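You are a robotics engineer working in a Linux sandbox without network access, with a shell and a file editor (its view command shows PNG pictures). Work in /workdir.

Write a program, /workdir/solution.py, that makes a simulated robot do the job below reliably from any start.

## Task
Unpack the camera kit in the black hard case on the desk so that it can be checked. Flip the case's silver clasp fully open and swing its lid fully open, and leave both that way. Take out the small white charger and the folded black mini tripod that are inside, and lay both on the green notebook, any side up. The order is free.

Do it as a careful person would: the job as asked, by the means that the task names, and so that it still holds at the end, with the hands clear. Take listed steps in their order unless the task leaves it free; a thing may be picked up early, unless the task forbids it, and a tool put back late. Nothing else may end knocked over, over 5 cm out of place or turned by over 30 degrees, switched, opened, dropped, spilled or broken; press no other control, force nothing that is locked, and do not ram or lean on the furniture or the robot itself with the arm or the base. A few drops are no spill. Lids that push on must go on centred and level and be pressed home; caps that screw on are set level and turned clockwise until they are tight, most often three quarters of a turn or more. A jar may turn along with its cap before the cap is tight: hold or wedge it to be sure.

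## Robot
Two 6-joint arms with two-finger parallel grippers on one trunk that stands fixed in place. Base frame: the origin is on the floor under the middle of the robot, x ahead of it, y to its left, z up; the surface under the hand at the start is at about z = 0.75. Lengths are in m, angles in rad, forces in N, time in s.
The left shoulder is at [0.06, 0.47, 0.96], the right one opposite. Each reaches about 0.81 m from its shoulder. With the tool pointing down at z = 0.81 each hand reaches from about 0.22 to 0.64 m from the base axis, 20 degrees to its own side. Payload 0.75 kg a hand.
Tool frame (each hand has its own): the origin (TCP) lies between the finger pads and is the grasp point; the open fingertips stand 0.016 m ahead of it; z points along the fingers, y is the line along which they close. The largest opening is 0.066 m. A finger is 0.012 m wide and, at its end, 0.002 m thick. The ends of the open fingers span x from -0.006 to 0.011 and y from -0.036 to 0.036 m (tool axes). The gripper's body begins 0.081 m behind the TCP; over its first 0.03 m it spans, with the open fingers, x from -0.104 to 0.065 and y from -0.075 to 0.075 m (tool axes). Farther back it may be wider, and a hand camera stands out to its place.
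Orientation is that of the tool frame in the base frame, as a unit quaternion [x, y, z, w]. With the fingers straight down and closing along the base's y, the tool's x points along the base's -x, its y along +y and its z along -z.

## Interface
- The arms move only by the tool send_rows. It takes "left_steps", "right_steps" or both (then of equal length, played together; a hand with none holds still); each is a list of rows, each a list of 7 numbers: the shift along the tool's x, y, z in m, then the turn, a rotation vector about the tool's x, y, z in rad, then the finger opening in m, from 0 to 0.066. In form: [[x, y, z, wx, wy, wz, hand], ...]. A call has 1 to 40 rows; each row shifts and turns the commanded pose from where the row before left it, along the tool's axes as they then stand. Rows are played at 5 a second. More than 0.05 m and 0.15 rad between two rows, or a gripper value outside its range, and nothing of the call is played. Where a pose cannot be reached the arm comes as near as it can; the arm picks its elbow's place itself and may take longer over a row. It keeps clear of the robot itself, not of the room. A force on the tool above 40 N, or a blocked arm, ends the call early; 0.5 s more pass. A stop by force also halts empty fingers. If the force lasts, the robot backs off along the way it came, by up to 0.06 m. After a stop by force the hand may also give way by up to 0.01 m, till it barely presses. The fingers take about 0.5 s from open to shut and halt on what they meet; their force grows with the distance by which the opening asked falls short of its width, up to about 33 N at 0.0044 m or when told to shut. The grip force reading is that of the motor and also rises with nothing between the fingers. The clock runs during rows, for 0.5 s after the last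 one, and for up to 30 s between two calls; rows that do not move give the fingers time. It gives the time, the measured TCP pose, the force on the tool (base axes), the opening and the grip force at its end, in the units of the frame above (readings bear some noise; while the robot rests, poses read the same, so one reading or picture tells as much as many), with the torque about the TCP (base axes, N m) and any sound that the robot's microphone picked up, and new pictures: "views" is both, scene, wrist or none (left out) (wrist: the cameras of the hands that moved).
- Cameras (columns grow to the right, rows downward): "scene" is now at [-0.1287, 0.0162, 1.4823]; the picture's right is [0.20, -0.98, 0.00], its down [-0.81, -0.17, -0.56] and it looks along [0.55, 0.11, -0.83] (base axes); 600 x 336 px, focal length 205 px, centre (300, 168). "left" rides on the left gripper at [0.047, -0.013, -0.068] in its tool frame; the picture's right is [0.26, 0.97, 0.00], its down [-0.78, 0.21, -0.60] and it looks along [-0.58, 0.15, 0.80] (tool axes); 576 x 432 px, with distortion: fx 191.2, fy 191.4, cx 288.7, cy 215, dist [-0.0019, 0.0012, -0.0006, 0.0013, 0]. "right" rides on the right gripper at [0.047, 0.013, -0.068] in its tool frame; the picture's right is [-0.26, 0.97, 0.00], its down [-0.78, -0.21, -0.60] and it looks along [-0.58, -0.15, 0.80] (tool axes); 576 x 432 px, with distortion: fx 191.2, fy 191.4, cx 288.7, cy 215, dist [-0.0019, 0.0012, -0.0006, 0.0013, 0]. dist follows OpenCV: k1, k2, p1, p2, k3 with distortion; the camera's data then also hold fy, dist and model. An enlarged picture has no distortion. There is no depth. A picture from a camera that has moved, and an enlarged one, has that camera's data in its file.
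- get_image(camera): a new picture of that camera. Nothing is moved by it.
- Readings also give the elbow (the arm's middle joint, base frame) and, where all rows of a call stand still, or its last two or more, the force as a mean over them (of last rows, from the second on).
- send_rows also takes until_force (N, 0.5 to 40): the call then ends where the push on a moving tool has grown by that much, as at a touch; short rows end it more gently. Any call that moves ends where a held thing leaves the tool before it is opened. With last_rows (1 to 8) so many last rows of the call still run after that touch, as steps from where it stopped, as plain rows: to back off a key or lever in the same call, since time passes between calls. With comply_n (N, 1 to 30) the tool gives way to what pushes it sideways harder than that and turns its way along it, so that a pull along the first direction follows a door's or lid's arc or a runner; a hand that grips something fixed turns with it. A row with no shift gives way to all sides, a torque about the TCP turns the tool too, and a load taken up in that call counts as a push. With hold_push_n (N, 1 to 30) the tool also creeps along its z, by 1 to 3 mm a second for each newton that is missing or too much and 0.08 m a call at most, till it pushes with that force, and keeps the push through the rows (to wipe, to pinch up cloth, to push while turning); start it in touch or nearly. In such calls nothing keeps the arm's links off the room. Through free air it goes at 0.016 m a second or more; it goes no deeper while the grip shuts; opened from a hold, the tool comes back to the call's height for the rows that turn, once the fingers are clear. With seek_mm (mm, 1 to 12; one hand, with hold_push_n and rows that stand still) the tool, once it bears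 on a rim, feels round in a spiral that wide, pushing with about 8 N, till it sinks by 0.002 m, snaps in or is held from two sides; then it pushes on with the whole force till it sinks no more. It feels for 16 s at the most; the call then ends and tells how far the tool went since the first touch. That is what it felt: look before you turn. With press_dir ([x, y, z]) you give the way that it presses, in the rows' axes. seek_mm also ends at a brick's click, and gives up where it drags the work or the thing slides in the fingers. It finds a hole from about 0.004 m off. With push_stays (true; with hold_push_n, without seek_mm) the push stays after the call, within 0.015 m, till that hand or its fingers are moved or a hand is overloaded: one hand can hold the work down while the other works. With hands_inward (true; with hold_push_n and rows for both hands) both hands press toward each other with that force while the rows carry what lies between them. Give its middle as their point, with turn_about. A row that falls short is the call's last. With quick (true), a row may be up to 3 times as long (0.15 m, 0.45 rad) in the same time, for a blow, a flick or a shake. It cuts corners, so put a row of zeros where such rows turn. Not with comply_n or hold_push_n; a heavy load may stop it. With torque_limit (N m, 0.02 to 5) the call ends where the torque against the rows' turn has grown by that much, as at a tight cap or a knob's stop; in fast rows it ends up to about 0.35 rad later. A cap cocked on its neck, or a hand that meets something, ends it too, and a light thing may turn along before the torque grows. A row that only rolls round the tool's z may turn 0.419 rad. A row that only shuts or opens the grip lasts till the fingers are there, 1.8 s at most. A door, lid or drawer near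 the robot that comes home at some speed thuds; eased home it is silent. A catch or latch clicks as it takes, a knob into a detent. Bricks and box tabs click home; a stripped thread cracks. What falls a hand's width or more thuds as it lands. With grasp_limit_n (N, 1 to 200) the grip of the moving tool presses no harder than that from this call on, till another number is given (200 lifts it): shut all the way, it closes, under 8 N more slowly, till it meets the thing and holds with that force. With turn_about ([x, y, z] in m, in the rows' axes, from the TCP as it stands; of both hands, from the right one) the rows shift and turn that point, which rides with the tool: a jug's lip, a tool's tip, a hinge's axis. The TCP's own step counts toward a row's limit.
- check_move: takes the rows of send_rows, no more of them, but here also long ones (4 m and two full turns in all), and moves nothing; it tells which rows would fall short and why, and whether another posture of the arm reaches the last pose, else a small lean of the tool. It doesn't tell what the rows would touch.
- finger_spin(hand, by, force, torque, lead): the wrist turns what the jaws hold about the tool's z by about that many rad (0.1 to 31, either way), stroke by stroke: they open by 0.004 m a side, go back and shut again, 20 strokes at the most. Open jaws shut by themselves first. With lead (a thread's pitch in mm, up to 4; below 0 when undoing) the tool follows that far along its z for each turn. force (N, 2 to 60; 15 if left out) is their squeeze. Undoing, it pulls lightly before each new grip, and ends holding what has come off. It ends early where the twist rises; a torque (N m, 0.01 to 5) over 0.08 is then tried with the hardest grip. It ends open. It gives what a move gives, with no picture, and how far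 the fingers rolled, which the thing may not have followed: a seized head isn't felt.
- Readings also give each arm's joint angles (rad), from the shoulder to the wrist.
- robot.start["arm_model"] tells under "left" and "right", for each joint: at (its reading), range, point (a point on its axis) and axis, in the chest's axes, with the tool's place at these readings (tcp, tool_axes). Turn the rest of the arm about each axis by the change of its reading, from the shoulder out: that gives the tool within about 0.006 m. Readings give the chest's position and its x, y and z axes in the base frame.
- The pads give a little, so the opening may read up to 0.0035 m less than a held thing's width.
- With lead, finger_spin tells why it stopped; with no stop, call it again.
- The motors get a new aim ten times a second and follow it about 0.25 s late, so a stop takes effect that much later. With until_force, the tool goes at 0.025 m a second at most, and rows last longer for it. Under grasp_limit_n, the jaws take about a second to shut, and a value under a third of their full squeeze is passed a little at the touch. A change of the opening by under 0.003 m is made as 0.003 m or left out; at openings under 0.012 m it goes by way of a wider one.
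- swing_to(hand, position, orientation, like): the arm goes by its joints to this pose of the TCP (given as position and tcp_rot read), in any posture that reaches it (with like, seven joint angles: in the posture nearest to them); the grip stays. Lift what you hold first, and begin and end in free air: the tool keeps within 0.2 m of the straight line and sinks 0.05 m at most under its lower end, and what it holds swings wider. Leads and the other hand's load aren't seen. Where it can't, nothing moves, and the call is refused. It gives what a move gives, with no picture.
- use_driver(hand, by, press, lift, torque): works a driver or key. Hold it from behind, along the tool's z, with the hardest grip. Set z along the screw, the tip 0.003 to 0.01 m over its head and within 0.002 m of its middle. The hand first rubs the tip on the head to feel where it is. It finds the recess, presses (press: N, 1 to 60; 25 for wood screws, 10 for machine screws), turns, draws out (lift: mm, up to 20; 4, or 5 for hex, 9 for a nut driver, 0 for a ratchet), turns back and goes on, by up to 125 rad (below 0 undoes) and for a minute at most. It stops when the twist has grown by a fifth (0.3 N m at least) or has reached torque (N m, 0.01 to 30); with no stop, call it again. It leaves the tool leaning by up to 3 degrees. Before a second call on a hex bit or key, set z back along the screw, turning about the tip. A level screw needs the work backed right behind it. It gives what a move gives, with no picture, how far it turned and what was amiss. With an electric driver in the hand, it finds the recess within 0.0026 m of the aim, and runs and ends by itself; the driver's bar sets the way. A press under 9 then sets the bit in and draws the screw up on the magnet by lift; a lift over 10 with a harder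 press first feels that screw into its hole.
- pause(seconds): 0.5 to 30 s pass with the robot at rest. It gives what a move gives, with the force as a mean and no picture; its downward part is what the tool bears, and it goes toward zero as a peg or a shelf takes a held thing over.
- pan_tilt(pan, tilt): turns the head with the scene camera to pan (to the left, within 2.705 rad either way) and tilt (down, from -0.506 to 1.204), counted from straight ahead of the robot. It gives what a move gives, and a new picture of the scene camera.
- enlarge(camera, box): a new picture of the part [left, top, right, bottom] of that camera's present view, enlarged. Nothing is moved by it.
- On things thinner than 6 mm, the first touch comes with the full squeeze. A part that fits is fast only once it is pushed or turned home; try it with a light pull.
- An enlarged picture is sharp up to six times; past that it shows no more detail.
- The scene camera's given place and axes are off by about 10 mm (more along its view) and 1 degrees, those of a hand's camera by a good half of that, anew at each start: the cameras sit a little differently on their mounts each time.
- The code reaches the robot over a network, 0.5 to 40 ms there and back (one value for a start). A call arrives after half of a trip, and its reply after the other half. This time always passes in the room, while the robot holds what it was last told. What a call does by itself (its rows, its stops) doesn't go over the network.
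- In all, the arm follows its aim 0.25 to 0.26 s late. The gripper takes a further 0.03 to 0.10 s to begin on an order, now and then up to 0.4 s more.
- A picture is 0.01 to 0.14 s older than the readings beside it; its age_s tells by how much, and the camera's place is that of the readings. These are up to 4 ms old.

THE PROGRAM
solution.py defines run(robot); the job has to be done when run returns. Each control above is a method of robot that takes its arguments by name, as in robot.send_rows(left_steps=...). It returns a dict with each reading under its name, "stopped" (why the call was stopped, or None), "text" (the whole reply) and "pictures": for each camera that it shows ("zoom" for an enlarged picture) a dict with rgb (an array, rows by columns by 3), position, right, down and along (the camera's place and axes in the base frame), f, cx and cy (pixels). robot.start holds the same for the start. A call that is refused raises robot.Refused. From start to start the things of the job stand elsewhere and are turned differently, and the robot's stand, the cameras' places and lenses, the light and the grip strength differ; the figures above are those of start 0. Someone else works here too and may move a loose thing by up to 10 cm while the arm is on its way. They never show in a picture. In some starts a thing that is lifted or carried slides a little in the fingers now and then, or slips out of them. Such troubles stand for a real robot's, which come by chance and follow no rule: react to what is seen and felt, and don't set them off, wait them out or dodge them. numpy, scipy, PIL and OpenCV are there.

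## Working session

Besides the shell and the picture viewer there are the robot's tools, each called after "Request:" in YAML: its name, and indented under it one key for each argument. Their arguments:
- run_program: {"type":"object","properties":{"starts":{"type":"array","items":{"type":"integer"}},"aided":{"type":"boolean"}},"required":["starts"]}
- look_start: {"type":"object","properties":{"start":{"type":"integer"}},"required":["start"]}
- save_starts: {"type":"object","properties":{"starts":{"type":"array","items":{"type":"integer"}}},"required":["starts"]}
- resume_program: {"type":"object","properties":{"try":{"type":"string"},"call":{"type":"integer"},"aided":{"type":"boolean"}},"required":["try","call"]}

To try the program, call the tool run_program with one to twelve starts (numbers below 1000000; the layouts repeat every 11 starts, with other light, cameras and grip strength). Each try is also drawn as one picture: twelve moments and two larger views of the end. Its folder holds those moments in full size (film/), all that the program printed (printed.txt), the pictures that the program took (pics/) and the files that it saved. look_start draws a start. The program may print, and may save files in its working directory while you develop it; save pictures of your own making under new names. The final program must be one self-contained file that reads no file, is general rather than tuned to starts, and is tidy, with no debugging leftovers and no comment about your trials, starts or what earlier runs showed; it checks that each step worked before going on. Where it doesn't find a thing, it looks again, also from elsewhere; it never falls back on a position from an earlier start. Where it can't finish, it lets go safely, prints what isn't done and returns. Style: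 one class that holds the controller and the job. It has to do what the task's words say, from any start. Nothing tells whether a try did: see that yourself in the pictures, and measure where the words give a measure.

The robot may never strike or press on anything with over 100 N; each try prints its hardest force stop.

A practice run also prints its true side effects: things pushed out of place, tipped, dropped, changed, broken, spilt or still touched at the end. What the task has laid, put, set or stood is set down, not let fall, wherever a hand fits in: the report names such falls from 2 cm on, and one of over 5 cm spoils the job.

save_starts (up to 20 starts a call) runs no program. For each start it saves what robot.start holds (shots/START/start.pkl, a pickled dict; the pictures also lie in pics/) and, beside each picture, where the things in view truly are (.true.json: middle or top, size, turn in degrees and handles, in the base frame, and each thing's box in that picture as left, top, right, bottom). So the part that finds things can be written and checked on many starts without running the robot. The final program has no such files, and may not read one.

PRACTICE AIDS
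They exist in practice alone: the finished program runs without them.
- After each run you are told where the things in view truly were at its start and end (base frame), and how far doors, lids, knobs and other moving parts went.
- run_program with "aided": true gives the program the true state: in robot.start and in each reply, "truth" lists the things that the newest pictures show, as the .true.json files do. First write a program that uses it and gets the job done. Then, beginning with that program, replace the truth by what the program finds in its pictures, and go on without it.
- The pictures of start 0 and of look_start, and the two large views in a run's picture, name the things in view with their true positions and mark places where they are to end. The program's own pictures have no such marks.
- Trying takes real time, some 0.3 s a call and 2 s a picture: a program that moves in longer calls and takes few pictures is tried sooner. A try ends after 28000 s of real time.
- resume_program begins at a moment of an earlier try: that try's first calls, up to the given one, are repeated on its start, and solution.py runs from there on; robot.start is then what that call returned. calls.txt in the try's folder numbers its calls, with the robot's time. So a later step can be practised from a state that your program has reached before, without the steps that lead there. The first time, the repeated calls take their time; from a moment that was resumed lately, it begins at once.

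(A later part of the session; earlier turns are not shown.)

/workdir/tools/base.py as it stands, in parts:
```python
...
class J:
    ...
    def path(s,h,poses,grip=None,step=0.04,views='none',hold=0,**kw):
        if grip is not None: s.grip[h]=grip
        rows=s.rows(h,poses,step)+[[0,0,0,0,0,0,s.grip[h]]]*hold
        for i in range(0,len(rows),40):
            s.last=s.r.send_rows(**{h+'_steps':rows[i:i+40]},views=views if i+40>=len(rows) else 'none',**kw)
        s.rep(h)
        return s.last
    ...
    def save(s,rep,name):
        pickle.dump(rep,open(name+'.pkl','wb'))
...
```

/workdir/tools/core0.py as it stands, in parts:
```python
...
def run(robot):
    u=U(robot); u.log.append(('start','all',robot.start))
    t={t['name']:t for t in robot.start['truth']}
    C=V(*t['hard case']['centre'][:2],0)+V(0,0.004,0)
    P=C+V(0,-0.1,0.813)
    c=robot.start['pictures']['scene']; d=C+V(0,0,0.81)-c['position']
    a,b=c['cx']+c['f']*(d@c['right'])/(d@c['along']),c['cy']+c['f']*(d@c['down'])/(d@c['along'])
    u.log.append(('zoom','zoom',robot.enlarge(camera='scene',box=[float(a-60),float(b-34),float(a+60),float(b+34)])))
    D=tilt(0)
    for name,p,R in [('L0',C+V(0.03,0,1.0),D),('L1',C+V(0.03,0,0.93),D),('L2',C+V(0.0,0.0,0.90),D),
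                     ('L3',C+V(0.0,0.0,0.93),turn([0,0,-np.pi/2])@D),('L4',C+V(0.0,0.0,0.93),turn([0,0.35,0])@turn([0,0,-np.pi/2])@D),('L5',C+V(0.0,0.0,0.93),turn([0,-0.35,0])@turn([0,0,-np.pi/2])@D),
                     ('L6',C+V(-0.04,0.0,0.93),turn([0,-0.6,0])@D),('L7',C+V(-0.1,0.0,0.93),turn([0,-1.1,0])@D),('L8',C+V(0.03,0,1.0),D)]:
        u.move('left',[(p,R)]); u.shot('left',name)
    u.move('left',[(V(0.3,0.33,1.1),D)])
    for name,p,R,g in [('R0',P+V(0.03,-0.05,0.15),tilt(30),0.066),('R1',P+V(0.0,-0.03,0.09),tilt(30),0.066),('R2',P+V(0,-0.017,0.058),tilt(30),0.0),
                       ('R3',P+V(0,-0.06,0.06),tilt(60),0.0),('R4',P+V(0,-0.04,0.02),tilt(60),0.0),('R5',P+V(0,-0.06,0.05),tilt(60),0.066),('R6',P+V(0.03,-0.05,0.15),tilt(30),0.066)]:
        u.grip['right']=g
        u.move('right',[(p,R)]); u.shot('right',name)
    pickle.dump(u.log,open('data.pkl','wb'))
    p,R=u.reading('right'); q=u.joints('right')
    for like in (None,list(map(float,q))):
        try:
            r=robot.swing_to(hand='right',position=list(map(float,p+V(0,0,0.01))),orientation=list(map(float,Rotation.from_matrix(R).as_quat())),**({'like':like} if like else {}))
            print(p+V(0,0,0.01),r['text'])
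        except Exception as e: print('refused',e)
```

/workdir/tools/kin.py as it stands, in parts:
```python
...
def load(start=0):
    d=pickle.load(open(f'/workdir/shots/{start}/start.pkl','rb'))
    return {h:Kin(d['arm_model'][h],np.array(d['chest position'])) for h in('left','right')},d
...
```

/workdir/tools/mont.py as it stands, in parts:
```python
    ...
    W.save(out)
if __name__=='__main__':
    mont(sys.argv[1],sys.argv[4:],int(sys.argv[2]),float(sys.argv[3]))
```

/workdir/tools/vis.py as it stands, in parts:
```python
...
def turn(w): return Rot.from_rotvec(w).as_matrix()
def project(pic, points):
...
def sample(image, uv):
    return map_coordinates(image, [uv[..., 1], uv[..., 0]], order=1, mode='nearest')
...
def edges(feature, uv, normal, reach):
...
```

Request:
run_program:
  starts: [0,1,3,5]
  aided: true

```text
start 0: the program ran to its end; ended at 78 s after 68 calls; force stops 0; side effects: none; picture: runs/010_start0/film.png
truly, at the start (base frame, m): hard case clasp middle [0.36, -0.003, 0.826], turned to 0.0 degrees (shut 0.0, open 100.0); hard case lid middle [0.36, 0.099, 0.849], turned to -0.0 degrees (shut 0.0, open 115.0); notebook middle [0.327, -0.307, 0.756], turned -88.0 degrees; hard case middle [0.36, 0.096, 0.789], turned 0.0 degrees
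truly, at the end (base frame, m): hard case clasp middle [0.36, -0.003, 0.826], turned to 0.0 degrees (shut 0.0, open 100.0); hard case lid middle [0.36, 0.099, 0.849], turned to -0.0 degrees (shut 0.0, open 115.0); notebook middle [0.327, -0.307, 0.756], turned -88.0 degrees; hard case middle [0.36, 0.096, 0.789], turned 0.0 degrees; right drawstring middle [0.604, 0.05, 0.757]; right drawstring knot middle [0.625, -0.069, 0.755], turned -82.0 degrees; left drawstring middle [0.6, 0.125, 0.757]; left drawstring knot middle [0.637, 0.234, 0.754], turned 11.0 degrees; drawstring bag middle [0.727, 0.109, 0.757]
truly, parts that move: hard case clasp turns from 0 (shut) to 100 (open) degrees: 0 at the start, 0 to 0 on the way, 0 at the end; hard case lid turns from 0 (shut) to 115 (open) degrees: -0 at the start, -0 to -0 on the way, -0 at the end; pencil drawer slides from 0 (shut) to 312 (open) mm: 0 at the start, 0 to 0 on the way, 0 at the end; cable drawer slides from 0 (shut) to 312 (open) mm: 0 at the start, 0 to 0 on the way, 0 at the end
  1. ] q-qc [ 3.5 26.4  0.   4.6 -3.4 -0.  10.1] q-goal [ -5.6  -7.5   0.   -1.7 -15.1  -5.2  18.1] err [ 2.7 -1.9  2.4] q5 0.74
right side [ 1.   1.   0.   0.7  1.   1.  -1. ] q-qc [ -1.1 -11.1   0.    0.4   6.6  -0.2  -1.8] q-goal [  5.4   4.5   0.    9.3  19.9   3.8 -21.9] err [-3.4  0.2 -2.8] q5 0.74
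right side [-1. -1.  0.  1. -1.  1.  1.] q-qc [ 2.6 27.6  0.  -8.8 -1.5 -1.2  6.1] q-goal [-0.9  1.3  0.   2.7  1.9  2.8 -4. ] err [-0.6 -0.3 -0.5] q5 0.76
right side [ 1.  1.  0. -1. -1.  1.  1.] q-qc [-2.  -8.6  0.   6.8  4.8 -2.4 -2.4] q-goal [  4.5   7.1   0.    2.3   8.2   1.6 -12.6] err [-2.9  2.  -3.5] q5 0.98
right side [-1.  -1.   0.  -1.  -1.  -0.6  1. ] q-qc [ 3.4 30.5  0.   2.1  1.   6.2  3. ] q-goal [-4.5 -2.9  0.  -4.7 -3.8  0.6  5.4] err [ 3.1 -1.1  3.6] q5 0.98
right side [ 1.   1.   0.   1.   1.  -0.6 -1. ] q-qc [-0.1 -9.4  0.  -6.6  1.2  4.2  7.5] q-goal [ 6.5  2.1  0.   7.3 10.2 -1.4 -5.6] err [-4.5  2.5 -2.8] q5 0.98
[ 0.4 -0.   1. ] time: 77.7
left_position: [0.2939, 0.3326, 1.105]
left_tcp_rot: [0.0, 1.0, -0.004, 0.004]
left_force: [3.3, -1.5, 1.4]
left_wrist_torque: [0.0, -0.04, 0.02]
left_opening: 0.0659
left_gripper_force: 0.1
left_joint angles: [0.529, -0.288, 0.0, 1.724, 0.003, 1.693, 0.529]
left_elbow: [0.0359, 0.4843, 1.2652]
right_position: [0.3836, -0.0499, 0.9602]
right_tcp_rot: [-0.001, 0.967, 0.253, -0.012]
right_force: [-11.9, -10.2, -4.1]
right_wrist_torque: [0.29, -0.21, -0.17]
right_opening: 0.0659
right_gripper_force: 0.0
right_joint angles: [0.777, 0.396, 0.0, 1.442, 0.45, 0.997, 0.585]
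right_elbow: [0.1821, -0.35, 1.2139]
chest position: [0.0001, -0.0001, 0.9598]
chest axes: [[1.0, 0.0, 0.0], [0.0, 1.0, 0.0], [0.0, 0.0, 1.0]]
head pan, tilt: [0.204, 0.972]
[ 0.4 -0.   1. ] time: 78.4
left_position: [0.2938, 0.3326, 1.105]
left_tcp_rot: [0.0, 1.0, -0.004, 0.004]
left_force: [3.5, -2.0, 0.9]
left_wrist_torque: [0.02, -0.01, 0.06]
left_opening: 0.0659
left_gripper_force: 0.0
left_joint angles: [0.529, -0.288, 0.0, 1.724, 0.003, 1.693, 0.529]
left_elbow: [0.0359, 0.4843, 1.2652]
right_position: [0.3836, -0.0499, 0.9603]
right_tcp_rot: [-0.001, 0.968, 0.252, -0.012]
right_force: [-11.0, -9.8, -3.6]
right_wrist_torque: [0.27, -0.23, -0.18]
right_opening: 0.0659
right_gripper_force: 0.1
right_joint angles: [0.777, 0.396, 0.0, 1.44, 0.45, 0.997, 0.585]
right_elbow: [0.1821, -0.35, 1.2139]
chest position: [0.0001, -0.0001, 0.9598]
chest axes: [[1.0, 0.0, 0.0], [0.0, 1.0, 0.0], [0.0, 0.0, 1.0]]
head pan, tilt: [0.204, 0.972]

start 1: the program ran to its end; ended at 82 s after 69 calls; force stops 0; side effects: none; picture: runs/010_start1/film.png
truly, at the start (base frame, m): hard case clasp middle [0.36, 0.047, 0.826], turned to 0.0 degrees (shut 0.0, open 100.0); hard case lid middle [0.36, 0.149, 0.849], turned to -0.0 degrees (shut 0.0, open 115.0); notebook middle [0.326, -0.221, 0.756], turned 159.0 degrees; hard case middle [0.36, 0.146, 0.789], turned 0.0 degrees
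truly, at the end (base frame, m): hard case clasp middle [0.36, 0.047, 0.826], turned to 0.0 degrees (shut 0.0, open 100.0); hard case lid middle [0.36, 0.149, 0.849], turned to -0.0 degrees (shut 0.0, open 115.0); notebook middle [0.326, -0.221, 0.756], turned 159.0 degrees; hard case middle [0.36, 0.146, 0.789], turned 0.0 degrees; right drawstring knot middle [0.625, -0.019, 0.755], turned -82.0 degrees; right drawstring middle [0.604, 0.1, 0.757]; left drawstring middle [0.6, 0.175, 0.757]; left drawstring knot middle [0.637, 0.284, 0.754], turned 11.0 degrees; drawstring bag middle [0.727, 0.159, 0.757]
truly, parts that move: hard case clasp turns from 0 (shut) to 100 (open) degrees: 0 at the start, 0 to 0 on the way, 0 at the end; hard case lid turns from 0 (shut) to 115 (open) degrees: -0 at the start, -0 to -0 on the way, -0 at the end; pencil drawer slides from 0 (shut) to 312 (open) mm: 0 at the start, 0 to 0 on the way, 0 at the end; cable drawer slides from 0 (shut) to 312 (open) mm: 0 at the start, 0 to 0 on the way, 0 at the end
5 0.67
right side [-1. -1.  0.  1. -1.  1.  1.] q-qc [-2.4 25.9  0.  -0.7  1.6  7.  -6.2] q-goal [-6.2 -3.7  0.   5.7 -8.   8.7  3.3] err [ 0.  -2.7  0.5] q5 0.69
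right side [ 1.  1.  0. -1.  1. -1. -1.] q-qc [ -7.6 -11.8   0.   10.1  -0.4  12.6   0. ] q-goal [ 4.8  4.3  0.  -5.3  8.  -4.3 -3.7] err [-0.2  2.2 -0.7] q5 0.69
right side [-1. -1.  0.  1. -1.  1.  1.] q-qc [ 0.2 24.5  0.  -6.2 -3.3  0.3  4.3] q-goal [ -2.2  -5.7   0.   -0.3 -13.   -2.3  14.3] err [ 0.2 -1.2  1.5] q5 0.69
right side [ 1.  1.  0. -1. -1.  1.  1.] q-qc [-5.2 -3.9  0.   4.2  7.5 -5.5 -6.8] q-goal [ 2.4  7.9  0.  -5.9 -2.1 -8.2  3.1] err [ 1.1  2.5 -2. ] q5 1.02
right side [-1. -1.  0.  1.  1.  1. -1.] q-qc [ 2.3 34.   0.  -7.7  2.4 -1.7  5.3] q-goal [-2.6 -4.1  0.   4.1  4.9  3.8  2.1] err [-0.2 -1.4  1.1] q5 1.02
right side [ 1.  1.  0. -1. -1. -1. -1.] q-qc [ -4.3 -12.1   0.   11.4   8.2   3.1  -3.5] q-goal [ 3.4 -4.1  0.   3.1 -4.1 -5.2 -8.9] err [-0.7  0.5  1.1] q5 1.02
[0.4 0.  1. ] time: 81.1
left_position: [0.296, 0.3322, 1.1074]
left_tcp_rot: [-0.002, 1.0, -0.011, 0.007]
left_force: [3.0, -2.9, 0.9]
left_wrist_torque: [-0.01, 0.0, 0.01]
left_opening: 0.066
left_gripper_force: 0.1
left_joint angles: [0.52, -0.288, 0.0, 1.717, 0.012, 1.689, 0.524]
left_elbow: [0.035, 0.4838, 1.2649]
right_position: [0.3875, -0.0013, 0.9651]
right_tcp_rot: [-0.005, 0.968, 0.253, -0.001]
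right_force: [-14.3, -16.3, -4.4]
right_wrist_torque: [0.29, -0.24, -0.14]
right_opening: 0.066
right_gripper_force: 0.1
right_joint angles: [0.846, 0.517, 0.0, 1.229, 0.391, 1.037, 0.695]
right_elbow: [0.1931, -0.3199, 1.1911]
chest position: [-0.0, -0.0, 0.9601]
chest axes: [[1.0, 0.0, 0.0], [0.0, 1.0, 0.0], [0.0, 0.0, 1.0]]
head pan, tilt: [0.014, 1.131]
[0.4 0.  1. ] time: 81.8
left_position: [0.296, 0.3322, 1.1074]
left_tcp_rot: [-0.002, 1.0, -0.011, 0.007]
left_force: [3.3, -1.4, 0.9]
left_wrist_torque: [0.0, 0.0, -0.02]
left_opening: 0.066
left_gripper_force: 0.0
left_joint angles: [0.52, -0.29, 0.0, 1.717, 0.012, 1.689, 0.524]
left_elbow: [0.035, 0.4838, 1.2649]
right_position: [0.3876, -0.0012, 0.9653]
right_tcp_rot: [-0.005, 0.968, 0.253, -0.001]
right_force: [-13.1, -14.8, -4.2]
right_wrist_torque: [0.35, -0.25, -0.16]
right_opening: 0.066
right_gripper_force: 0.0
right_joint angles: [0.846, 0.517, 0.0, 1.227, 0.391, 1.038, 0.695]
right_elbow: [0.1931, -0.3199, 1.1911]
chest position: [-0.0, -0.0, 0.9601]
chest axes: [[1.0, 0.0, 0.0], [0.0, 1.0, 0.0], [0.0, 0.0, 1.0]]
head pan, tilt: [0.014, 1.131]

start 3: the program ran to its end; ended at 74 s after 65 calls; force stops 0; side effects: none; picture: runs/010_start3/film.png
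truly, at the start (base frame, m): hard case clasp middle [0.36, 0.047, 0.826], turned to 0.0 degrees (shut 0.0, open 100.0); hard case lid middle [0.36, 0.149, 0.849], turned to -0.0 degrees (shut 0.0, open 115.0); notebook middle [0.364, -0.16, 0.756], turned -124.0 degrees; hard case middle [0.36, 0.146, 0.789], turned 0.0 degrees
truly, at the end (base frame, m): hard case clasp middle [0.36, 0.047, 0.826], turned to 0.0 degrees (shut 0.0, open 100.0); hard case lid middle [0.36, 0.149, 0.849], turned to -0.0 degrees (shut 0.0, open 115.0); notebook middle [0.364, -0.16, 0.756], turned -124.0 degrees; hard case middle [0.36, 0.146, 0.789], turned 0.0 degrees; right drawstring middle [0.604, 0.1, 0.757]; right drawstring knot middle [0.625, -0.019, 0.755], turned -82.0 degrees; left drawstring middle [0.6, 0.175, 0.757]; left drawstring knot middle [0.637, 0.284, 0.754], turned 11.0 degrees; drawstring bag middle [0.727, 0.159, 0.757]
truly, parts that move: hard case clasp turns from 0 (shut) to 100 (open) degrees: 0 at the start, 0 to 0 on the way, 0 at the end; hard case lid turns from 0 (shut) to 115 (open) degrees: -0 at the start, -0 to -0 on the way, -0 at the end; pencil drawer slides from 0 (shut) to 312 (open) mm: 0 at the start, 0 to 0 on the way, 0 at the end; cable drawer slides from 0 (shut) to 312 (open) mm: 0 at the start, 0 to 0 on the way, 0 at the end
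ht side [ 1. -1.  0.  1.  1. -1. -1.] q-qc [-2.  29.1  0.  -9.4 -1.3  4.6 11.2] q-goal [ 4.3 -1.   0.   4.4  8.6 -5.8  0.3] err [-2.   0.6 -0.9] q5 0.67
right side [-1. -1.  0.  1. -1.  1.  1.] q-qc [  4.7  27.    0.  -12.1  -4.4  -0.1   9.7] q-goal [ 1.  -3.3  0.   1.7 -4.5 -0.4  8.8] err [-0.6 -0.2  0.9] q5 0.69
right side [-1.   1.   0.  -0.7  1.   1.  -1. ] q-qc [  3.7 -13.4   0.    1.3  -7.9  -0.1  12.5] q-goal [ 0.   1.7  0.  -0.3  6.5 -0.4 -7.2] err [ 0.3  0.1 -0.4] q5 0.69
right side [ 1.  1.  0. -1. -1.  1.  1.] q-qc [-2.9 -9.   0.  -1.4  3.4  6.6 -1.3] q-goal [  3.5   6.    0.   -5.3   7.8   6.3 -11. ] err [-2.7  2.1 -1.7] q5 1.02
right side [-1. -1.  0.  1. -1. -1.  1.] q-qc [  2.6  36.    0.  -15.8   4.3  10.9  -3.3] q-goal [-4.5  3.   0.   1.7  0.8 -5.7 -2. ] err [ 2.7 -1.3 -1.9] q5 1.02
right side [ 1.  -1.   0.  -0.7 -1.   1.   1. ] q-qc [-3.9 35.   0.  -0.8  4.3  6.1  1.7] q-goal [ 3.5 -1.   0.   1.7  0.8  5.3  5. ] err [-2.9  0.7 -0.6] q5 1.02
[0.4 0.  1. ] time: 73.2
left_position: [0.2956, 0.3341, 1.1036]
left_tcp_rot: [-0.001, 1.0, -0.005, 0.006]
left_force: [4.3, -2.4, 0.9]
left_wrist_torque: [0.06, 0.01, 0.05]
left_opening: 0.0661
left_gripper_force: 0.1
left_joint angles: [0.52, -0.29, 0.0, 1.731, 0.003, 1.686, 0.522]
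left_elbow: [0.0349, 0.484, 1.2651]
right_position: [0.3854, -0.0016, 0.9633]
right_tcp_rot: [0.0, 0.968, 0.25, -0.009]
right_force: [-14.4, -15.2, -3.7]
right_wrist_torque: [0.23, -0.29, -0.08]
right_opening: 0.0661
right_gripper_force: 0.1
right_joint angles: [0.846, 0.52, 0.0, 1.227, 0.394, 1.049, 0.709]
right_elbow: [0.193, -0.3191, 1.191]
chest position: [0.0, 0.0, 0.9599]
chest axes: [[1.0, 0.0, 0.0], [0.0, 1.0, 0.0], [0.0, 0.0, 1.0]]
head pan, tilt: [0.099, 0.859]
[0.4 0.  1. ] time: 74.0
left_position: [0.2956, 0.3341, 1.1036]
left_tcp_rot: [-0.001, 1.0, -0.005, 0.006]
left_force: [2.8, -2.4, 0.0]
left_wrist_torque: [0.07, 0.01, -0.01]
left_opening: 0.0661
left_gripper_force: 0.1
left_joint angles: [0.52, -0.29, 0.0, 1.731, 0.003, 1.686, 0.522]
left_elbow: [0.0349, 0.484, 1.2651]
right_position: [0.3854, -0.0015, 0.9634]
right_tcp_rot: [0.0, 0.968, 0.25, -0.009]
right_force: [-13.0, -14.4, -3.9]
right_wrist_torque: [0.21, -0.23, -0.12]
right_opening: 0.0661
right_gripper_force: 0.1
right_joint angles: [0.846, 0.52, 0.0, 1.225, 0.394, 1.049, 0.709]
right_elbow: [0.193, -0.3191, 1.191]
chest position: [0.0, 0.0, 0.9599]
chest axes: [[1.0, 0.0, 0.0], [0.0, 1.0, 0.0], [0.0, 0.0, 1.0]]
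head pan, tilt: [0.099, 0.859]

start 5: the program ran to its end; ended at 80 s after 66 calls; force stops 0; side effects: none; picture: runs/010_start5/film.png
truly, at the start (base frame, m): hard case clasp middle [0.41, 0.047, 0.826], turned to 0.0 degrees (shut 0.0, open 100.0); hard case lid middle [0.41, 0.149, 0.849], turned to -0.0 degrees (shut 0.0, open 115.0); notebook middle [0.345, -0.189, 0.756], turned -21.0 degrees; hard case middle [0.41, 0.146, 0.789], turned 0.0 degrees
truly, at the end (base frame, m): hard case clasp middle [0.41, 0.047, 0.826], turned to 0.0 degrees (shut 0.0, open 100.0); hard case lid middle [0.41, 0.149, 0.849], turned to -0.0 degrees (shut 0.0, open 115.0); notebook middle [0.345, -0.189, 0.756], turned -21.0 degrees; hard case middle [0.41, 0.146, 0.789], turned 0.0 degrees; right drawstring middle [0.654, 0.1, 0.757]; right drawstring knot middle [0.675, -0.019, 0.755], turned -82.0 degrees; cable drawer middle [0.462, -0.087, 0.644], slid to 0.0 (shut 0.0, open 0.312); left drawstring middle [0.65, 0.175, 0.757]; left drawstring knot middle [0.687, 0.284, 0.754], turned 11.0 degrees; drawstring bag middle [0.777, 0.159, 0.757]
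truly, parts that move: hard case clasp turns from 0 (shut) to 100 (open) degrees: 0 at the start, 0 to 0 on the way, 0 at the end; hard case lid turns from 0 (shut) to 115 (open) degrees: -0 at the start, -0 to -0 on the way, -0 at the end; pencil drawer slides from 0 (shut) to 312 (open) mm: 0 at the start, 0 to 0 on the way, 0 at the end; cable drawer slides from 0 (shut) to 312 (open) mm: 0 at the start, 0 to 0 on the way, 0 at the end
0.  1. -1.  1.  1.] q-qc [  1.9  37.8   0.   -7.7 -15.7  -4.9   9. ] q-goal [-5.3 -6.7  0.   8.4 -2.9  7.2  5.3] err [-0.1 -3.2  1.6] q5 0.73
right side [ 1.  1.  0. -1.  1. -1. -1.] q-qc [ -5.4   1.1   0.    2.7 -19.6   0.3  14.3] q-goal [ 2.7  5.3  0.  -5.6  6.1 -4.8 -4.7] err [ 0.9  1.8 -1.2] q5 0.73
right side [-1. -1.  0.  1. -1.  1.  1.] q-qc [  2.3  34.3   0.   -6.8 -17.4  -9.4   9.7] q-goal [-2.3 -8.7  0.   6.4 -7.9  0.2  5.3] err [-0.3 -2.2  1. ] q5 0.73
right side [ 1.  1.  0. -1. -1.  1.  1.] q-qc [-2.1  1.3  0.  12.4 -5.4 -5.8 -3.1] q-goal [ 3.3  0.2  0.   9.7  4.2  3.8 -7.5] err [-3.6 -0.4 -3.9] q5 1.14
right side [-1.  1.  0. -1. -1. -1.  1.] q-qc [  4.2   1.3   0.   10.1 -10.2  -1.   -1.6] q-goal [-3.7  0.2  0.  -2.3 -4.8 -5.2  1.5] err [ 3.5 -1.4  0.6] q5 1.14
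right side [ 1.   1.   0.   1.   1.   1.  -0.5] q-qc [ -4.5   1.3   0.    0.8 -14.   -4.1   7.6] q-goal [1.3 0.2 0.  6.7 6.2 6.8 1.5] err [-3.3 -0.5 -3.1] q5 1.14
[ 0.4 -0.   1. ] time: 78.9
left_position: [0.2989, 0.3356, 1.1081]
left_tcp_rot: [-0.003, 1.0, -0.002, 0.01]
left_force: [2.6, -1.8, 0.0]
left_wrist_torque: [-0.06, -0.02, -0.02]
left_opening: 0.066
left_gripper_force: 0.0
left_joint angles: [0.517, -0.283, 0.0, 1.71, -0.007, 1.695, 0.52]
left_elbow: [0.0371, 0.4828, 1.265]
right_position: [0.435, -0.0025, 0.9606]
right_tcp_rot: [0.001, 0.968, 0.25, -0.013]
right_force: [-16.5, -16.0, -4.7]
right_wrist_torque: [0.3, -0.17, -0.12]
right_opening: 0.066
right_gripper_force: 0.1
right_joint angles: [0.773, 0.667, 0.0, 0.983, 0.405, 1.175, 0.677]
right_elbow: [0.2261, -0.3081, 1.1591]
chest position: [-0.0002, 0.0, 0.9602]
chest axes: [[1.0, 0.0, 0.0], [0.0, 1.0, 0.0], [0.0, 0.0, 1.0]]
head pan, tilt: [-0.143, 0.941]
[ 0.4 -0.   1. ] time: 79.7
left_position: [0.2989, 0.3357, 1.1081]
left_tcp_rot: [-0.003, 1.0, -0.002, 0.01]
left_force: [3.4, -1.9, 0.4]
left_wrist_torque: [-0.06, -0.03, -0.01]
left_opening: 0.066
left_gripper_force: 0.0
left_joint angles: [0.517, -0.284, 0.0, 1.71, -0.007, 1.695, 0.52]
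left_elbow: [0.0371, 0.4828, 1.265]
right_position: [0.4351, -0.0025, 0.9607]
right_tcp_rot: [0.001, 0.968, 0.25, -0.013]
right_force: [-16.7, -16.6, -4.2]
right_wrist_torque: [0.28, -0.14, -0.11]
right_opening: 0.066
right_gripper_force: 0.0
right_joint angles: [0.773, 0.667, 0.0, 0.983, 0.405, 1.175, 0.677]
right_elbow: [0.2261, -0.3081, 1.1591]
chest position: [-0.0002, 0.0, 0.9602]
chest axes: [[1.0, 0.0, 0.0], [0.0, 1.0, 0.0], [0.0, 0.0, 1.0]]
head pan, tilt: [-0.143, 0.941]
```

```bash
cd /workdir; head -48 runs/010_start0/printed.txt | cut -c1-200
```

```text
left side [-1.   1.   0.  -1.  -0.9 -1.  -1. ] q-qc [ -1.4   6.6   0.  -17.9   5.9  21.2  -0.6] q-goal [ -6.4  18.6   0.  -25.9   1.4  16.2  -5.6] err [ 3.6 -0.3 -0.8] q5 1.59
left side [ 1. -1.  0.  1. -1. -1.  1.] q-qc [ -5.7  39.2   0.  -23.9   5.8  11.4  -6.2] q-goal [ 5.6 -9.4  0.  10.1 -0.6 -9.8  4.4] err [-2.5 -1.5  1.9] q5 1.59
left side [-1.  1.  0. -1. -1.  1. -1.] q-qc [-0.1 -0.2  0.  -4.8  3.8  5.6 -1.9] q-goal [-4.4  2.6  0.   3.1 -2.6  4.2 -5.6] err [ 1.1  2.7 -2. ] q5 1.59
left side [-1.  1.  0.  1. -1. -1. -1.] q-qc [ 1.9 -5.   0.  -7.6  3.7  2.3 -3.7] q-goal [-2.4 -2.2  0.  16.2 -2.6 -9.2 -7.5] err [-0.6  3.1 -3.6] q5 1.37
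left side [ 1.  1.  0. -1.  1.  1.  1.] q-qc [-0.5 -0.2  0.  -0.4  0.1  6.1 -3.2] q-goal [ 7.6  4.8  0.  -8.8  6.4 13.8 10.5] err [-4.  -2.7  1. ] q5 1.37
left side [-1. -1.  0.  1. -1. -1. -1.] q-qc [  3.2  32.6   0.  -13.2   6.5   6.9   5.3] q-goal [-6.4 -9.2  0.   3.2 -3.6 -9.2 -1.5] err [3.5 1.9 3.8] q5 1.37
left side [ 1.  -1.   0.   1.  -0.9 -1.   1. ] q-qc [ -1.9  34.7   0.  -16.7   2.2   8.3   2.4] q-goal [-1.4 -7.   0.  -0.3 -7.7 -7.7  5.6] err [ 2.7 -0.2  3.5] q5 1.24
left side [ 1.  1.  0.  1.  1.  1. -1.] q-qc [-1.3 -9.3  0.  -9.7  1.8 -0.4  4. ] q-goal [ 0.6 -2.   0.   6.7  9.3  1.3 -8.4] err [-2.8  0.3 -0.8] q5 1.24
left side [ 1.   1.   0.  -1.  -1.  -0.3  1. ] q-qc [-1.3 -7.3  0.   4.   4.1  5.1 -0.4] q-goal [ 0.6  2.   0.  -2.3 -7.7 -0.7  5.6] err [ 1.2  0.5 -0.1] q5 1.24
left side [ 1. -1.  0. -1. -1.  1. -1.] q-qc [ 0.6 27.9  0.   8.2  3.3 -1.8  3.9] q-goal [ 2.5 -4.8  0.   1.9 -8.5 -1.4 -0.1] err [0.6 0.8 1.9] q5 1.32
left side [-1.  1.  0. -1.  1.  1. -1.] q-qc [ 4.  -7.9  0.   8.1  3.8 -1.1  1.9] q-goal [-6.5  6.2  0.  -0.1 10.5  0.6 -2.1] err [ 0.8  0.9 -2.8] q5 1.32
left side [ 1. -1.  0. -1. -1.  1.  1.] q-qc [-3.5 26.4  0.   6.1  7.4 -1.1 -7.2] q-goal [ 2.5 -7.8  0.  -2.1 -6.5  0.6  0.9] err [ 0.4 -0.4  4.3] q5 1.32
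left side [-1.  1.  0. -1.  1.  1. -1.] q-qc [ 1.6 -6.1  0.   5.   1.   1.1 -2.7] q-goal [-2.4  1.7  0.  -3.2 -2.8  2.9 -4.6] err [ 1.   1.  -0.1] q5 1.66
left side [ 1.  -0.7  0.   1.   1.  -1.   1. ] q-qc [-3.8 29.1  0.  -0.1  3.2 -2.  -3.3] q-goal [  4.6  -1.3   0.   10.8   2.2 -13.1   9.4] err [-2.3 -1.9 -1.7] q5 1.66
left side [-1.   0.5  0.  -1.  -1.   1.  -1. ] q-qc [ 3.7 -0.8  0.  11.7  6.4 -6.2  6.1] q-goal [-2.4 -3.3  0.  -4.2 -6.8  5.9 -0.6] err [1.8 2.1 2.7] q5 1.66
left side [ 1. -1.  0.  1. -1. -1.  1.] q-qc [-1.6 27.4  0.  -8.1  5.1  6.8 -3.8] q-goal [ 2.2 -7.2  0.  -8.  -8.1  8.9 -0.5] err [ 0.8 -0.8  6.4] q5 1.05
left side [-1.  1.  0.  1.  1. -1.  1.] q-qc [ 3.6 -9.8  0.  -8.1  5.   4.7 -1.8] q-goal [-4.8  4.8  0.   0.   9.9 -2.1  1.5] err [ 0.3  0.9 -3.1] q5 1.05
left side [ 1.  -1.   0.   1.  -1.   1.  -0.5] q-qc [-2.2 30.   0.  -6.1  6.8  1.5 -4. ] q-goal [ 4.2 -2.2  0.   2.  -8.1  6.9 -9.5] err [-0.9  1.5  0.9] q5 1.05
left side [ 1.  1.  0.  1. -1.  1.  1.] q-qc [-1.5 -8.5  0.  -1.9  1.9 -2.   1.6] q-goal [  4.9   1.4   0.    6.2 -13.1   3.3   3.5] err [-0.7  1.5 -0.8] q5 0.96
left side [-1.  -0.4  0.  -1.   1.  -1.  -1. ] q-qc [ 1.4 19.5  0.   6.4  2.7  2.3 -5.9] q-goal [ -7.1  -0.6   0.   -7.8  10.9  -5.7 -17.5] err [ 1.6 -1.5  1.7] q5 0.96
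left side [ 1.  -0.4  0.   1.  -1.   1.   1. ] q-qc [ 0.3 19.5  0.  -5.4  1.6 -2.4  2.6] q-goal [  8.9  -0.6   0.    4.2 -11.1   5.3  18.5] err [-2.3  0.4  0.1] q5 0.96
left side [ 1.  1.  0.  1. -1.  1.  1.] q-qc [-2.3 -7.3  0.  -8.  -1.9 -0.3  2.3] q-goal [  6.3   1.2   0.    1.7 -14.7   7.4  18.2] err [-1.4 -1.2  1.7] q5 1.21
left side [-1.   1.   0.  -0.7  1.  -1.  -1. ] q-qc [ 2.1 -7.3  0.   7.1 -8.6  3.   4.4] q-goal [-5.7  1.2  0.   1.7  3.3 -6.6 -7.8] err [ 1.1  1.  -2.1] q5 1.21
left side [ 1.  1.  0. -1. -1.  1.  1.] q-qc [-1.6 -5.3  0.   9.4 -2.2  0.4  7.6] q-goal [ 6.3  3.2  0.  -0.3 -3.7  7.4 13.2] err [-2.3 -0.7  0.8] q5 1.21
left side [-1.  1.  0. -1.  1.  1. -1.] q-qc [ 0.7 -3.7  0.   0.5  4.9  2.4 -3.3] q-goal [-1.4  4.7  0.  -9.2 13.5  9.4 -7.7] err [-1.9 -1.3  1. ] q5 1.59
left side [ 0.4 -1.   0.   1.  -1.  -1.   1. ] q-qc [-0.8 30.   0.  -6.6  7.3  0.8 -2. ] q-goal [  5.6  -8.3   0.    8.8  -7.5 -11.6  11.3] err [-0.7 -0.6  1.6] q5 1.59
left side [-1.  1.  0. -1.  1.  1. -1.] q-qc [ 3.8 -4.3  0.   4.2 -0.2  0.2  4.3] q-goal [-2.4  7.7  0.  -5.2  2.5  9.4 -3.7] err [-0.1  0.7 -2.6] q5 1.59
left side [-1.  -1.   0.   1.   0.9  1.  -1. ] q-qc [-13.6  20.2   0.   -7.3   9.6  -6.  -11.1] q-goal [-19.8  -9.8   0.   -0.7  11.6   3.2 -19.1] err [-0.5  3.7  3.9] q5 1.69
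left side [ 1.  1.  0.  1. -1. -1.  1.] q-qc [-15.4  -7.7   0.   -6.3  13.5   0.2 -14.2] q-goal [ 8.2 14.2  0.   0.3 -5.4 -3.8  6.9] err [ 1.5 -2.3 -4.4] q5 1.69
left side [-1. -1.  0.  1.  1.  1. -1.] q-qc [-2.2 15.5  0.  -4.3  5.1 -4.6 -2.3] q-goal [  3.2 -18.8   0.    2.3   1.6   5.2   1.9] err [-4.4  0.9  4.8] q5 1.69
right side [-1.  1.  0.  1.  1. -1. -1.] q-qc [  4.5 -14.9   0.   -2.8  -6.9   5.6  10.5] q-goal [-0.5 -2.9  0.   5.2 -1.9  0.6  5.5] err [-0.6 -1.3 -0.2] q5 0.98
right side [-1.  1.  0. -1.  1. -1. -1.] q-qc [  0.5 -10.8   0.    6.4   1.3   5.6   4. ] q-goal [-4.5  4.1  0.  -6.8  8.1  0.6 -6.5] err [2.1 0.8 0.5] q5 0.98
right side [ 1. -1.  0.  1. -1. -1.  1.] q-qc [-7.  24.4  0.  -0.3  7.4  3.6 -5.5] q-goal [ 2.5 -6.9  0.   9.2 -3.9 -1.4  0.5] err [-2.2 -0.8  0.7] q5 0.98
right side [ 1.  1.  0.  1.  1. -1. -1.] q-qc [-7.8 -8.3  0.  -4.4  7.3  6.6 -8.5] q-goal [  1.7   2.5   0.    5.2   6.    1.6 -12.5] err [-2.9 -0.1 -2.8] q5 0.78
right side [-0.7 -1.   0.  -1.  -1.  -1.   1. ] q-qc [ 0.4 34.2  0.   2.8  0.3  6.2 -3. ] q-goal [ -0.3   0.5   0.   -8.8 -17.   -0.4  15.5] err [3.  0.3 2. ] q5 0.78
right side [-0.7 -1.   0.   1.   1.  -1.  -1. ] q-qc [-2.6 29.2  0.  -4.   6.2  3.2 -5.5] q-goal [ -3.3  -4.5   0.    9.2  16.   -3.4 -12.5] err [-0.8 -0.7  0.9] q5 0.78
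right side [ 1.  1.  0. -1.  1. -1. -1.] q-qc [-5.7 -7.   0.   8.5  6.2  4.  -7.6] q-goal [  2.1   1.3   0.    5.7  16.   -2.6 -14.6] err [-2.9  1.3 -1. ] q5 0.72
right side [-1.  -0.3  0.  -1.  -1.   1.   1. ] q-qc [ -0.5  21.8   0.    7.1  11.2  -5.6 -11.2] q-goal [-4.9  1.3  0.  -1.3 -5.   0.4  6.4] err [ 2.1 -1.4 -0.4] q5 0.72
right side [ 1.  -1.   0.   0.3  1.   1.  -1. ] q-qc [-3.4 30.7  0.  -4.9 -3.8 -1.6  6.2] q-goal [ 7.1 -5.7  0.  -1.3 -5.   4.4  7.4] err [-3.3  2.4  3.3] q5 0.72
right side [-1.  1.  0.  1.  1.  1. -1.] q-qc [  5.6 -14.7   0.   -2.3  -3.   -6.6  10.4] q-goal [ 6.1 -9.   0.   6.6 -4.2 -0.6 11.6] err [-3.7  1.   3.3] q5 0.75
right side [-1.  1.  0. -1.  1.  1. -1.] q-qc [  3.7 -11.7   0.    6.2  -5.2   2.4  13. ] q-goal [-1.9  3.   0.  -7.4 -2.2  8.4  2.6] err [1.6 1.1 1.9] q5 0.75
right side [ 0.9 -1.   0.   1.   1.  -1.  -1. ] q-qc [ 0.3 22.3  0.  -6.2 -3.5  6.9  7.5] q-goal [ 6.1 -8.   0.   3.6  1.8 -5.6 -5.4] err [-1.7  1.   2. ] q5 0.75
right side [ 1.  1.  0. -1.  1. -1. -1.] q-qc [-0.9 -8.2  0.   6.6  1.7 11.2  2. ] q-goal [  5.4   3.5   0.    0.3   6.9  -1.2 -10.9] err [-1.6  1.5 -0.5] q5 0.74
right side [-1.  -1.   0.  -1.  -1.   0.2  1. ] q-qc [ 3.5 26.4  0.   4.6 -3.4 -0.  10.1] q-goal [ -5.6  -7.5   0.   -1.7 -15.1  -5.2  18.1] err [ 2.7 -1.9  2.4] q5 0.74
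right side [ 1.   1.   0.   0.7  1.   1.  -1. ] q-qc [ -1.1 -11.1   0.    0.4   6.6  -0.2  -1.8] q-goal [  5.4   4.5   0.    9.3  19.9   3.8 -21.9] err [-3.4  0.2 -2.8] q5 0.74
right side [-1. -1.  0.  1. -1.  1.  1.] q-qc [ 2.6 27.6  0.  -8.8 -1.5 -1.2  6.1] q-goal [-0.9  1.3  0.   2.7  1.9  2.8 -4. ] err [-0.6 -0.3 -0.5] q5 0.76
right side [ 1.  1.  0. -1. -1.  1.  1.] q-qc [-2.  -8.6  0.   6.8  4.8 -2.4 -2.4] q-goal [  4.5   7.1   0.    2.3   8.2   1.6 -12.6] err [-2.9  2.  -3.5] q5 0.98
right side [-1.  -1.   0.  -1.  -1.  -0.6  1. ] q-qc [ 3.4 30.5  0.   2.1  1.   6.2  3. ] q-goal [-4.5 -2.9  0.  -4.7 -3.8  0.6  5.4] err [ 3.1 -1.1  3.6] q5 0.98
```

```bash
cd /workdir; cat >> tools/vis.py <<'E'
def slab(half, radius, levels):
    a = np.linspace(0, np.pi/2, 6)
    out = []
    for z, inset in levels:
        q = np.array(half) - radius + (radius - inset)*np.column_stack([np.cos(a), np.sin(a)])
        out += [(sx*x, sy*y, z) for sx in (1, -1) for sy in (1, -1) for x, y in q]
    return np.array(out)
def finger(w, side, length=0.035):
    k = length/0.035
    tip = np.array([(x, y, 16) for x in (-2.2, 7.4) for y in (0, 1.7)])
    root = np.array([(x, y, -19) for x in (-14.6, 14.4) for y in (3.4, 17.6)])
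    return (np.vstack([tip, tip + k*(root - tip)])/1000 + [0, w/2, 0])*[1, side, 1]
def fit(pic, feature, bodies, place, sigma, usable, cap, tries=4000):
    """place(x, points) moves the model; returns x, share of outline that is confirmed, covariance."""
    n = len(sigma)
    def linear(x):
        pts, normal = outline(pic, bodies, lambda p: place(x, p), 4)
        uv = project(pic, place(x, pts))
        keep = usable(pts, uv)
        pts, normal, uv = pts[keep], normal[keep], uv[keep]
        slope = np.stack([(project(pic, place(x + 0.01*s, pts)) - uv)*100 for s in np.diag(sigma)], -1)
        return uv, normal, slope
    uv, normal, slope = linear(np.zeros(n))
    if len(uv) < 20: return np.zeros(n), 0.0, None, None
    draws = np.random.default_rng(0).normal(size=(tries, n))*1.15
    smooth = cv2.GaussianBlur(feature, (0, 0), 2.0)
    k = slice(None, None, max(1, len(uv)//80))
    at = uv[k] + np.einsum('pij,tj->tpi', slope[k], draws)
    score = np.clip(sample(smooth, at + 3*normal[k]) - sample(smooth, at - 3*normal[k]), -0.3*cap, cap).mean(1)
    best = None
    for z in draws[np.argsort(-score)[:4]]:
        for reach in (8, 6, 4, 3, 2):
            uv, normal, slope = linear(z*sigma)
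            if len(uv) < 20: break
            off, strength = edges(feature, uv, normal, reach)
            A = np.einsum('pi,pij->pj', normal, slope)
            dz = np.zeros(n)
            for _ in range(5):
                w = np.clip(strength/cap, 0, 1)/(1 + ((off - A@dz)/(0.3*reach))**2)**2
                H = A.T@(A*w[:, None]) + 4*np.eye(n)
                dz = np.linalg.solve(H, A.T@(w*off) - 4*z)
            z = z + dz
        else:
            good = np.clip(strength/cap, 0, 1)*(np.abs(off - A@dz) < 1.2)
            value = good.mean() - 0.004*z@z
            if best is None or value > best[0]:
                best = value, z*sigma, good.mean(), 2*np.sqrt(np.diag(np.linalg.inv(H)))*sigma, (uv + (A@dz)[:,None]*normal, good, off - A@dz)
    return best[1:]
def outline(pic, bodies, place, spacing):
    pts, normals = [], []
    flat = [project(pic, place(b)).astype(np.float32) for b in bodies]
    hulls = [cv2.convexHull(f, returnPoints=False)[:, 0] for f in flat]
    for i, (body, hull) in enumerate(zip(bodies, hulls)):
        ring, uv = body[np.append(hull, hull[0])], flat[i][np.append(hull, hull[0])].astype(float)
        run = np.append(0, np.cumsum(np.linalg.norm(np.diff(uv, axis=0), axis=1)))
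        at = np.arange(0, run[-1], max(spacing, run[-1]/1500))
        k = np.searchsorted(run, at, side='right') - 1
        t = ((at - run[k]) / (run[k+1] - run[k]))[:, None]
        p = ring[k] * (1 - t) + ring[k+1] * t
        n = (uv[k+1] - uv[k])[:, ::-1] * [1, -1]
        n /= np.linalg.norm(n, axis=1, keepdims=True)
        keep = np.ones(len(p), bool)
        q = project(pic, place(p)) + 2*n
        for j in range(len(bodies)):
            if j != i:
                keep &= [cv2.pointPolygonTest(flat[j][hulls[j]], (float(a), float(b)), False) < 0 for a, b in q]
        pts.append(p[keep]); normals.append(n[keep])
    return np.vstack(pts), np.vstack(normals)
E
cat > /tmp/c.py <<'E'
import sys; sys.path.insert(0,'/workdir/tools')
from vis import *
import pickle,time
from PIL import Image
def toolpic(d,h):
    c=dict(d['pictures'][h]); R=Rot.from_quat(d[h+'_tcp_rot']).as_matrix()
    c['position']=R.T@(c['position']-d[h+'_position'])
    for k in('right','down','along'): c[k]=R.T@c[k]
    return c
def dark(rgb):
    f=rgb.astype(np.float32)
    return cv2.GaussianBlur(np.log(12+f.max(2)+np.abs(f[...,0]-f[...,1])),(0,0),0.8)
def colour(rgb):
    f=cv2.GaussianBlur(rgb.astype(np.float32),(0,0),0.8)
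    y=f.mean(2); m=np.median(y[y>20])
    return (np.abs(f[...,0]-f[...,1])+0.3*np.maximum(0,y-1.8*m))/m
a=np.linspace(0,np.pi/2,5)
def case(hx=0.0575,hy=0.095,r=0.016,top=0.119,e=0.012): return slab((hx,hy),r,[(0.0,0.002),(0.002,0)]+[(top-e+e*np.sin(t),e-e*np.cos(t)) for t in a])
if __name__=='__main__':
  ims=[]
  for s in (0,1,3,5):
    L=pickle.load(open(f'/workdir/runs/010_start{s}/data.pkl','rb')); st=L[0][2]
    t={t['name']:t for t in st['truth']}; C=np.array([*t['hard case']['centre'][:2],0.75])+[0,0.004,0]
    cal={}
    for h in('left','right'):
        c=toolpic(st,h)
        x,q,sd,_=fit(c,dark(c['rgb']),[finger(st[h+'_opening'],k) for k in(1,-1)],lambda x,p:p-x,np.full(3,0.004),lambda p,uv:p[:,2]>-0.015,0.3)
        cal[h]=x; print(s,h,x*1000,q,sd*1000)
    for name,h,r in L[2:]:
        pic=dict(r['pictures'][h]); p=np.array(r[h+'_position']); R=Rot.from_quat(r[h+'_tcp_rot']).as_matrix()
        pic['position']=pic['position']+R@cal[h]
        mask=np.ones((432,576),np.uint8)
        for k in(1,-1): cv2.fillConvexPoly(mask,cv2.convexHull(project(pic,finger(r[h+'_opening'],k,0.06)@R.T+p).astype(np.int32)),0)
        mask[[0,-1]]=0; mask[:,[0,-1]]=0
        mask=cv2.erode(mask,np.ones((11,11)))
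        t0=time.time()
        x,q,sd,(uv,good,res)=fit(pic,colour(pic['rgb']),[case()+C],lambda x,P:(P-p-x[:3])@turn(x[3:])+p,np.r_[[0.006]*3,[0.05]*3],lambda P,uv:(sample(mask,uv)>0)&(P[:,2]>0.755),0.12)
        print(s,name,'d',x[:3]*1000,'w',np.degrees(x[3:]).round(1),'tool',np.degrees(R.T@x[3:]).round(1),'q %.2f'%q,len(uv),'sd',(sd[:3]*1000).round(1),np.degrees(sd[3:]).round(1),'%.2fs'%(time.time()-t0))
        im=pic['rgb'].copy()
        for (u,v),g in zip(uv,good): cv2.circle(im,(int(round(u)),int(round(v))),1,(0,255,255) if g>0.5 else (255,0,255),-1)
        cv2.putText(im,f'{s} {name}',(5,15),0,0.5,(255,255,0)); ims.append(im)
  W=Image.new('RGB',(4*480,4*360))
  for k,im in enumerate(ims[:16]): W.paste(Image.fromarray(im).resize((480,360),Image.LANCZOS),(k%4*480,k//4*360))
  W.save('/workdir/viz/m.png')
E
python /tmp/c.py
```

```text
0 left [-0.339 -2.757 -6.042] 0.9597145 [0.284 0.193 0.848]
0 right [5.588 4.04  5.876] 0.7 [0.301 0.205 0.756]Traceback (most recent call last):
  File "/tmp/c.py", line 30, in <module>
    pic=dict(r['pictures'][h]); p=np.array(r[h+'_position']); R=Rot.from_quat(r[h+'_tcp_rot']).as_matrix()
                                           ~^^^^^^^^^^^^^^^
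KeyError: 'left_position'
```

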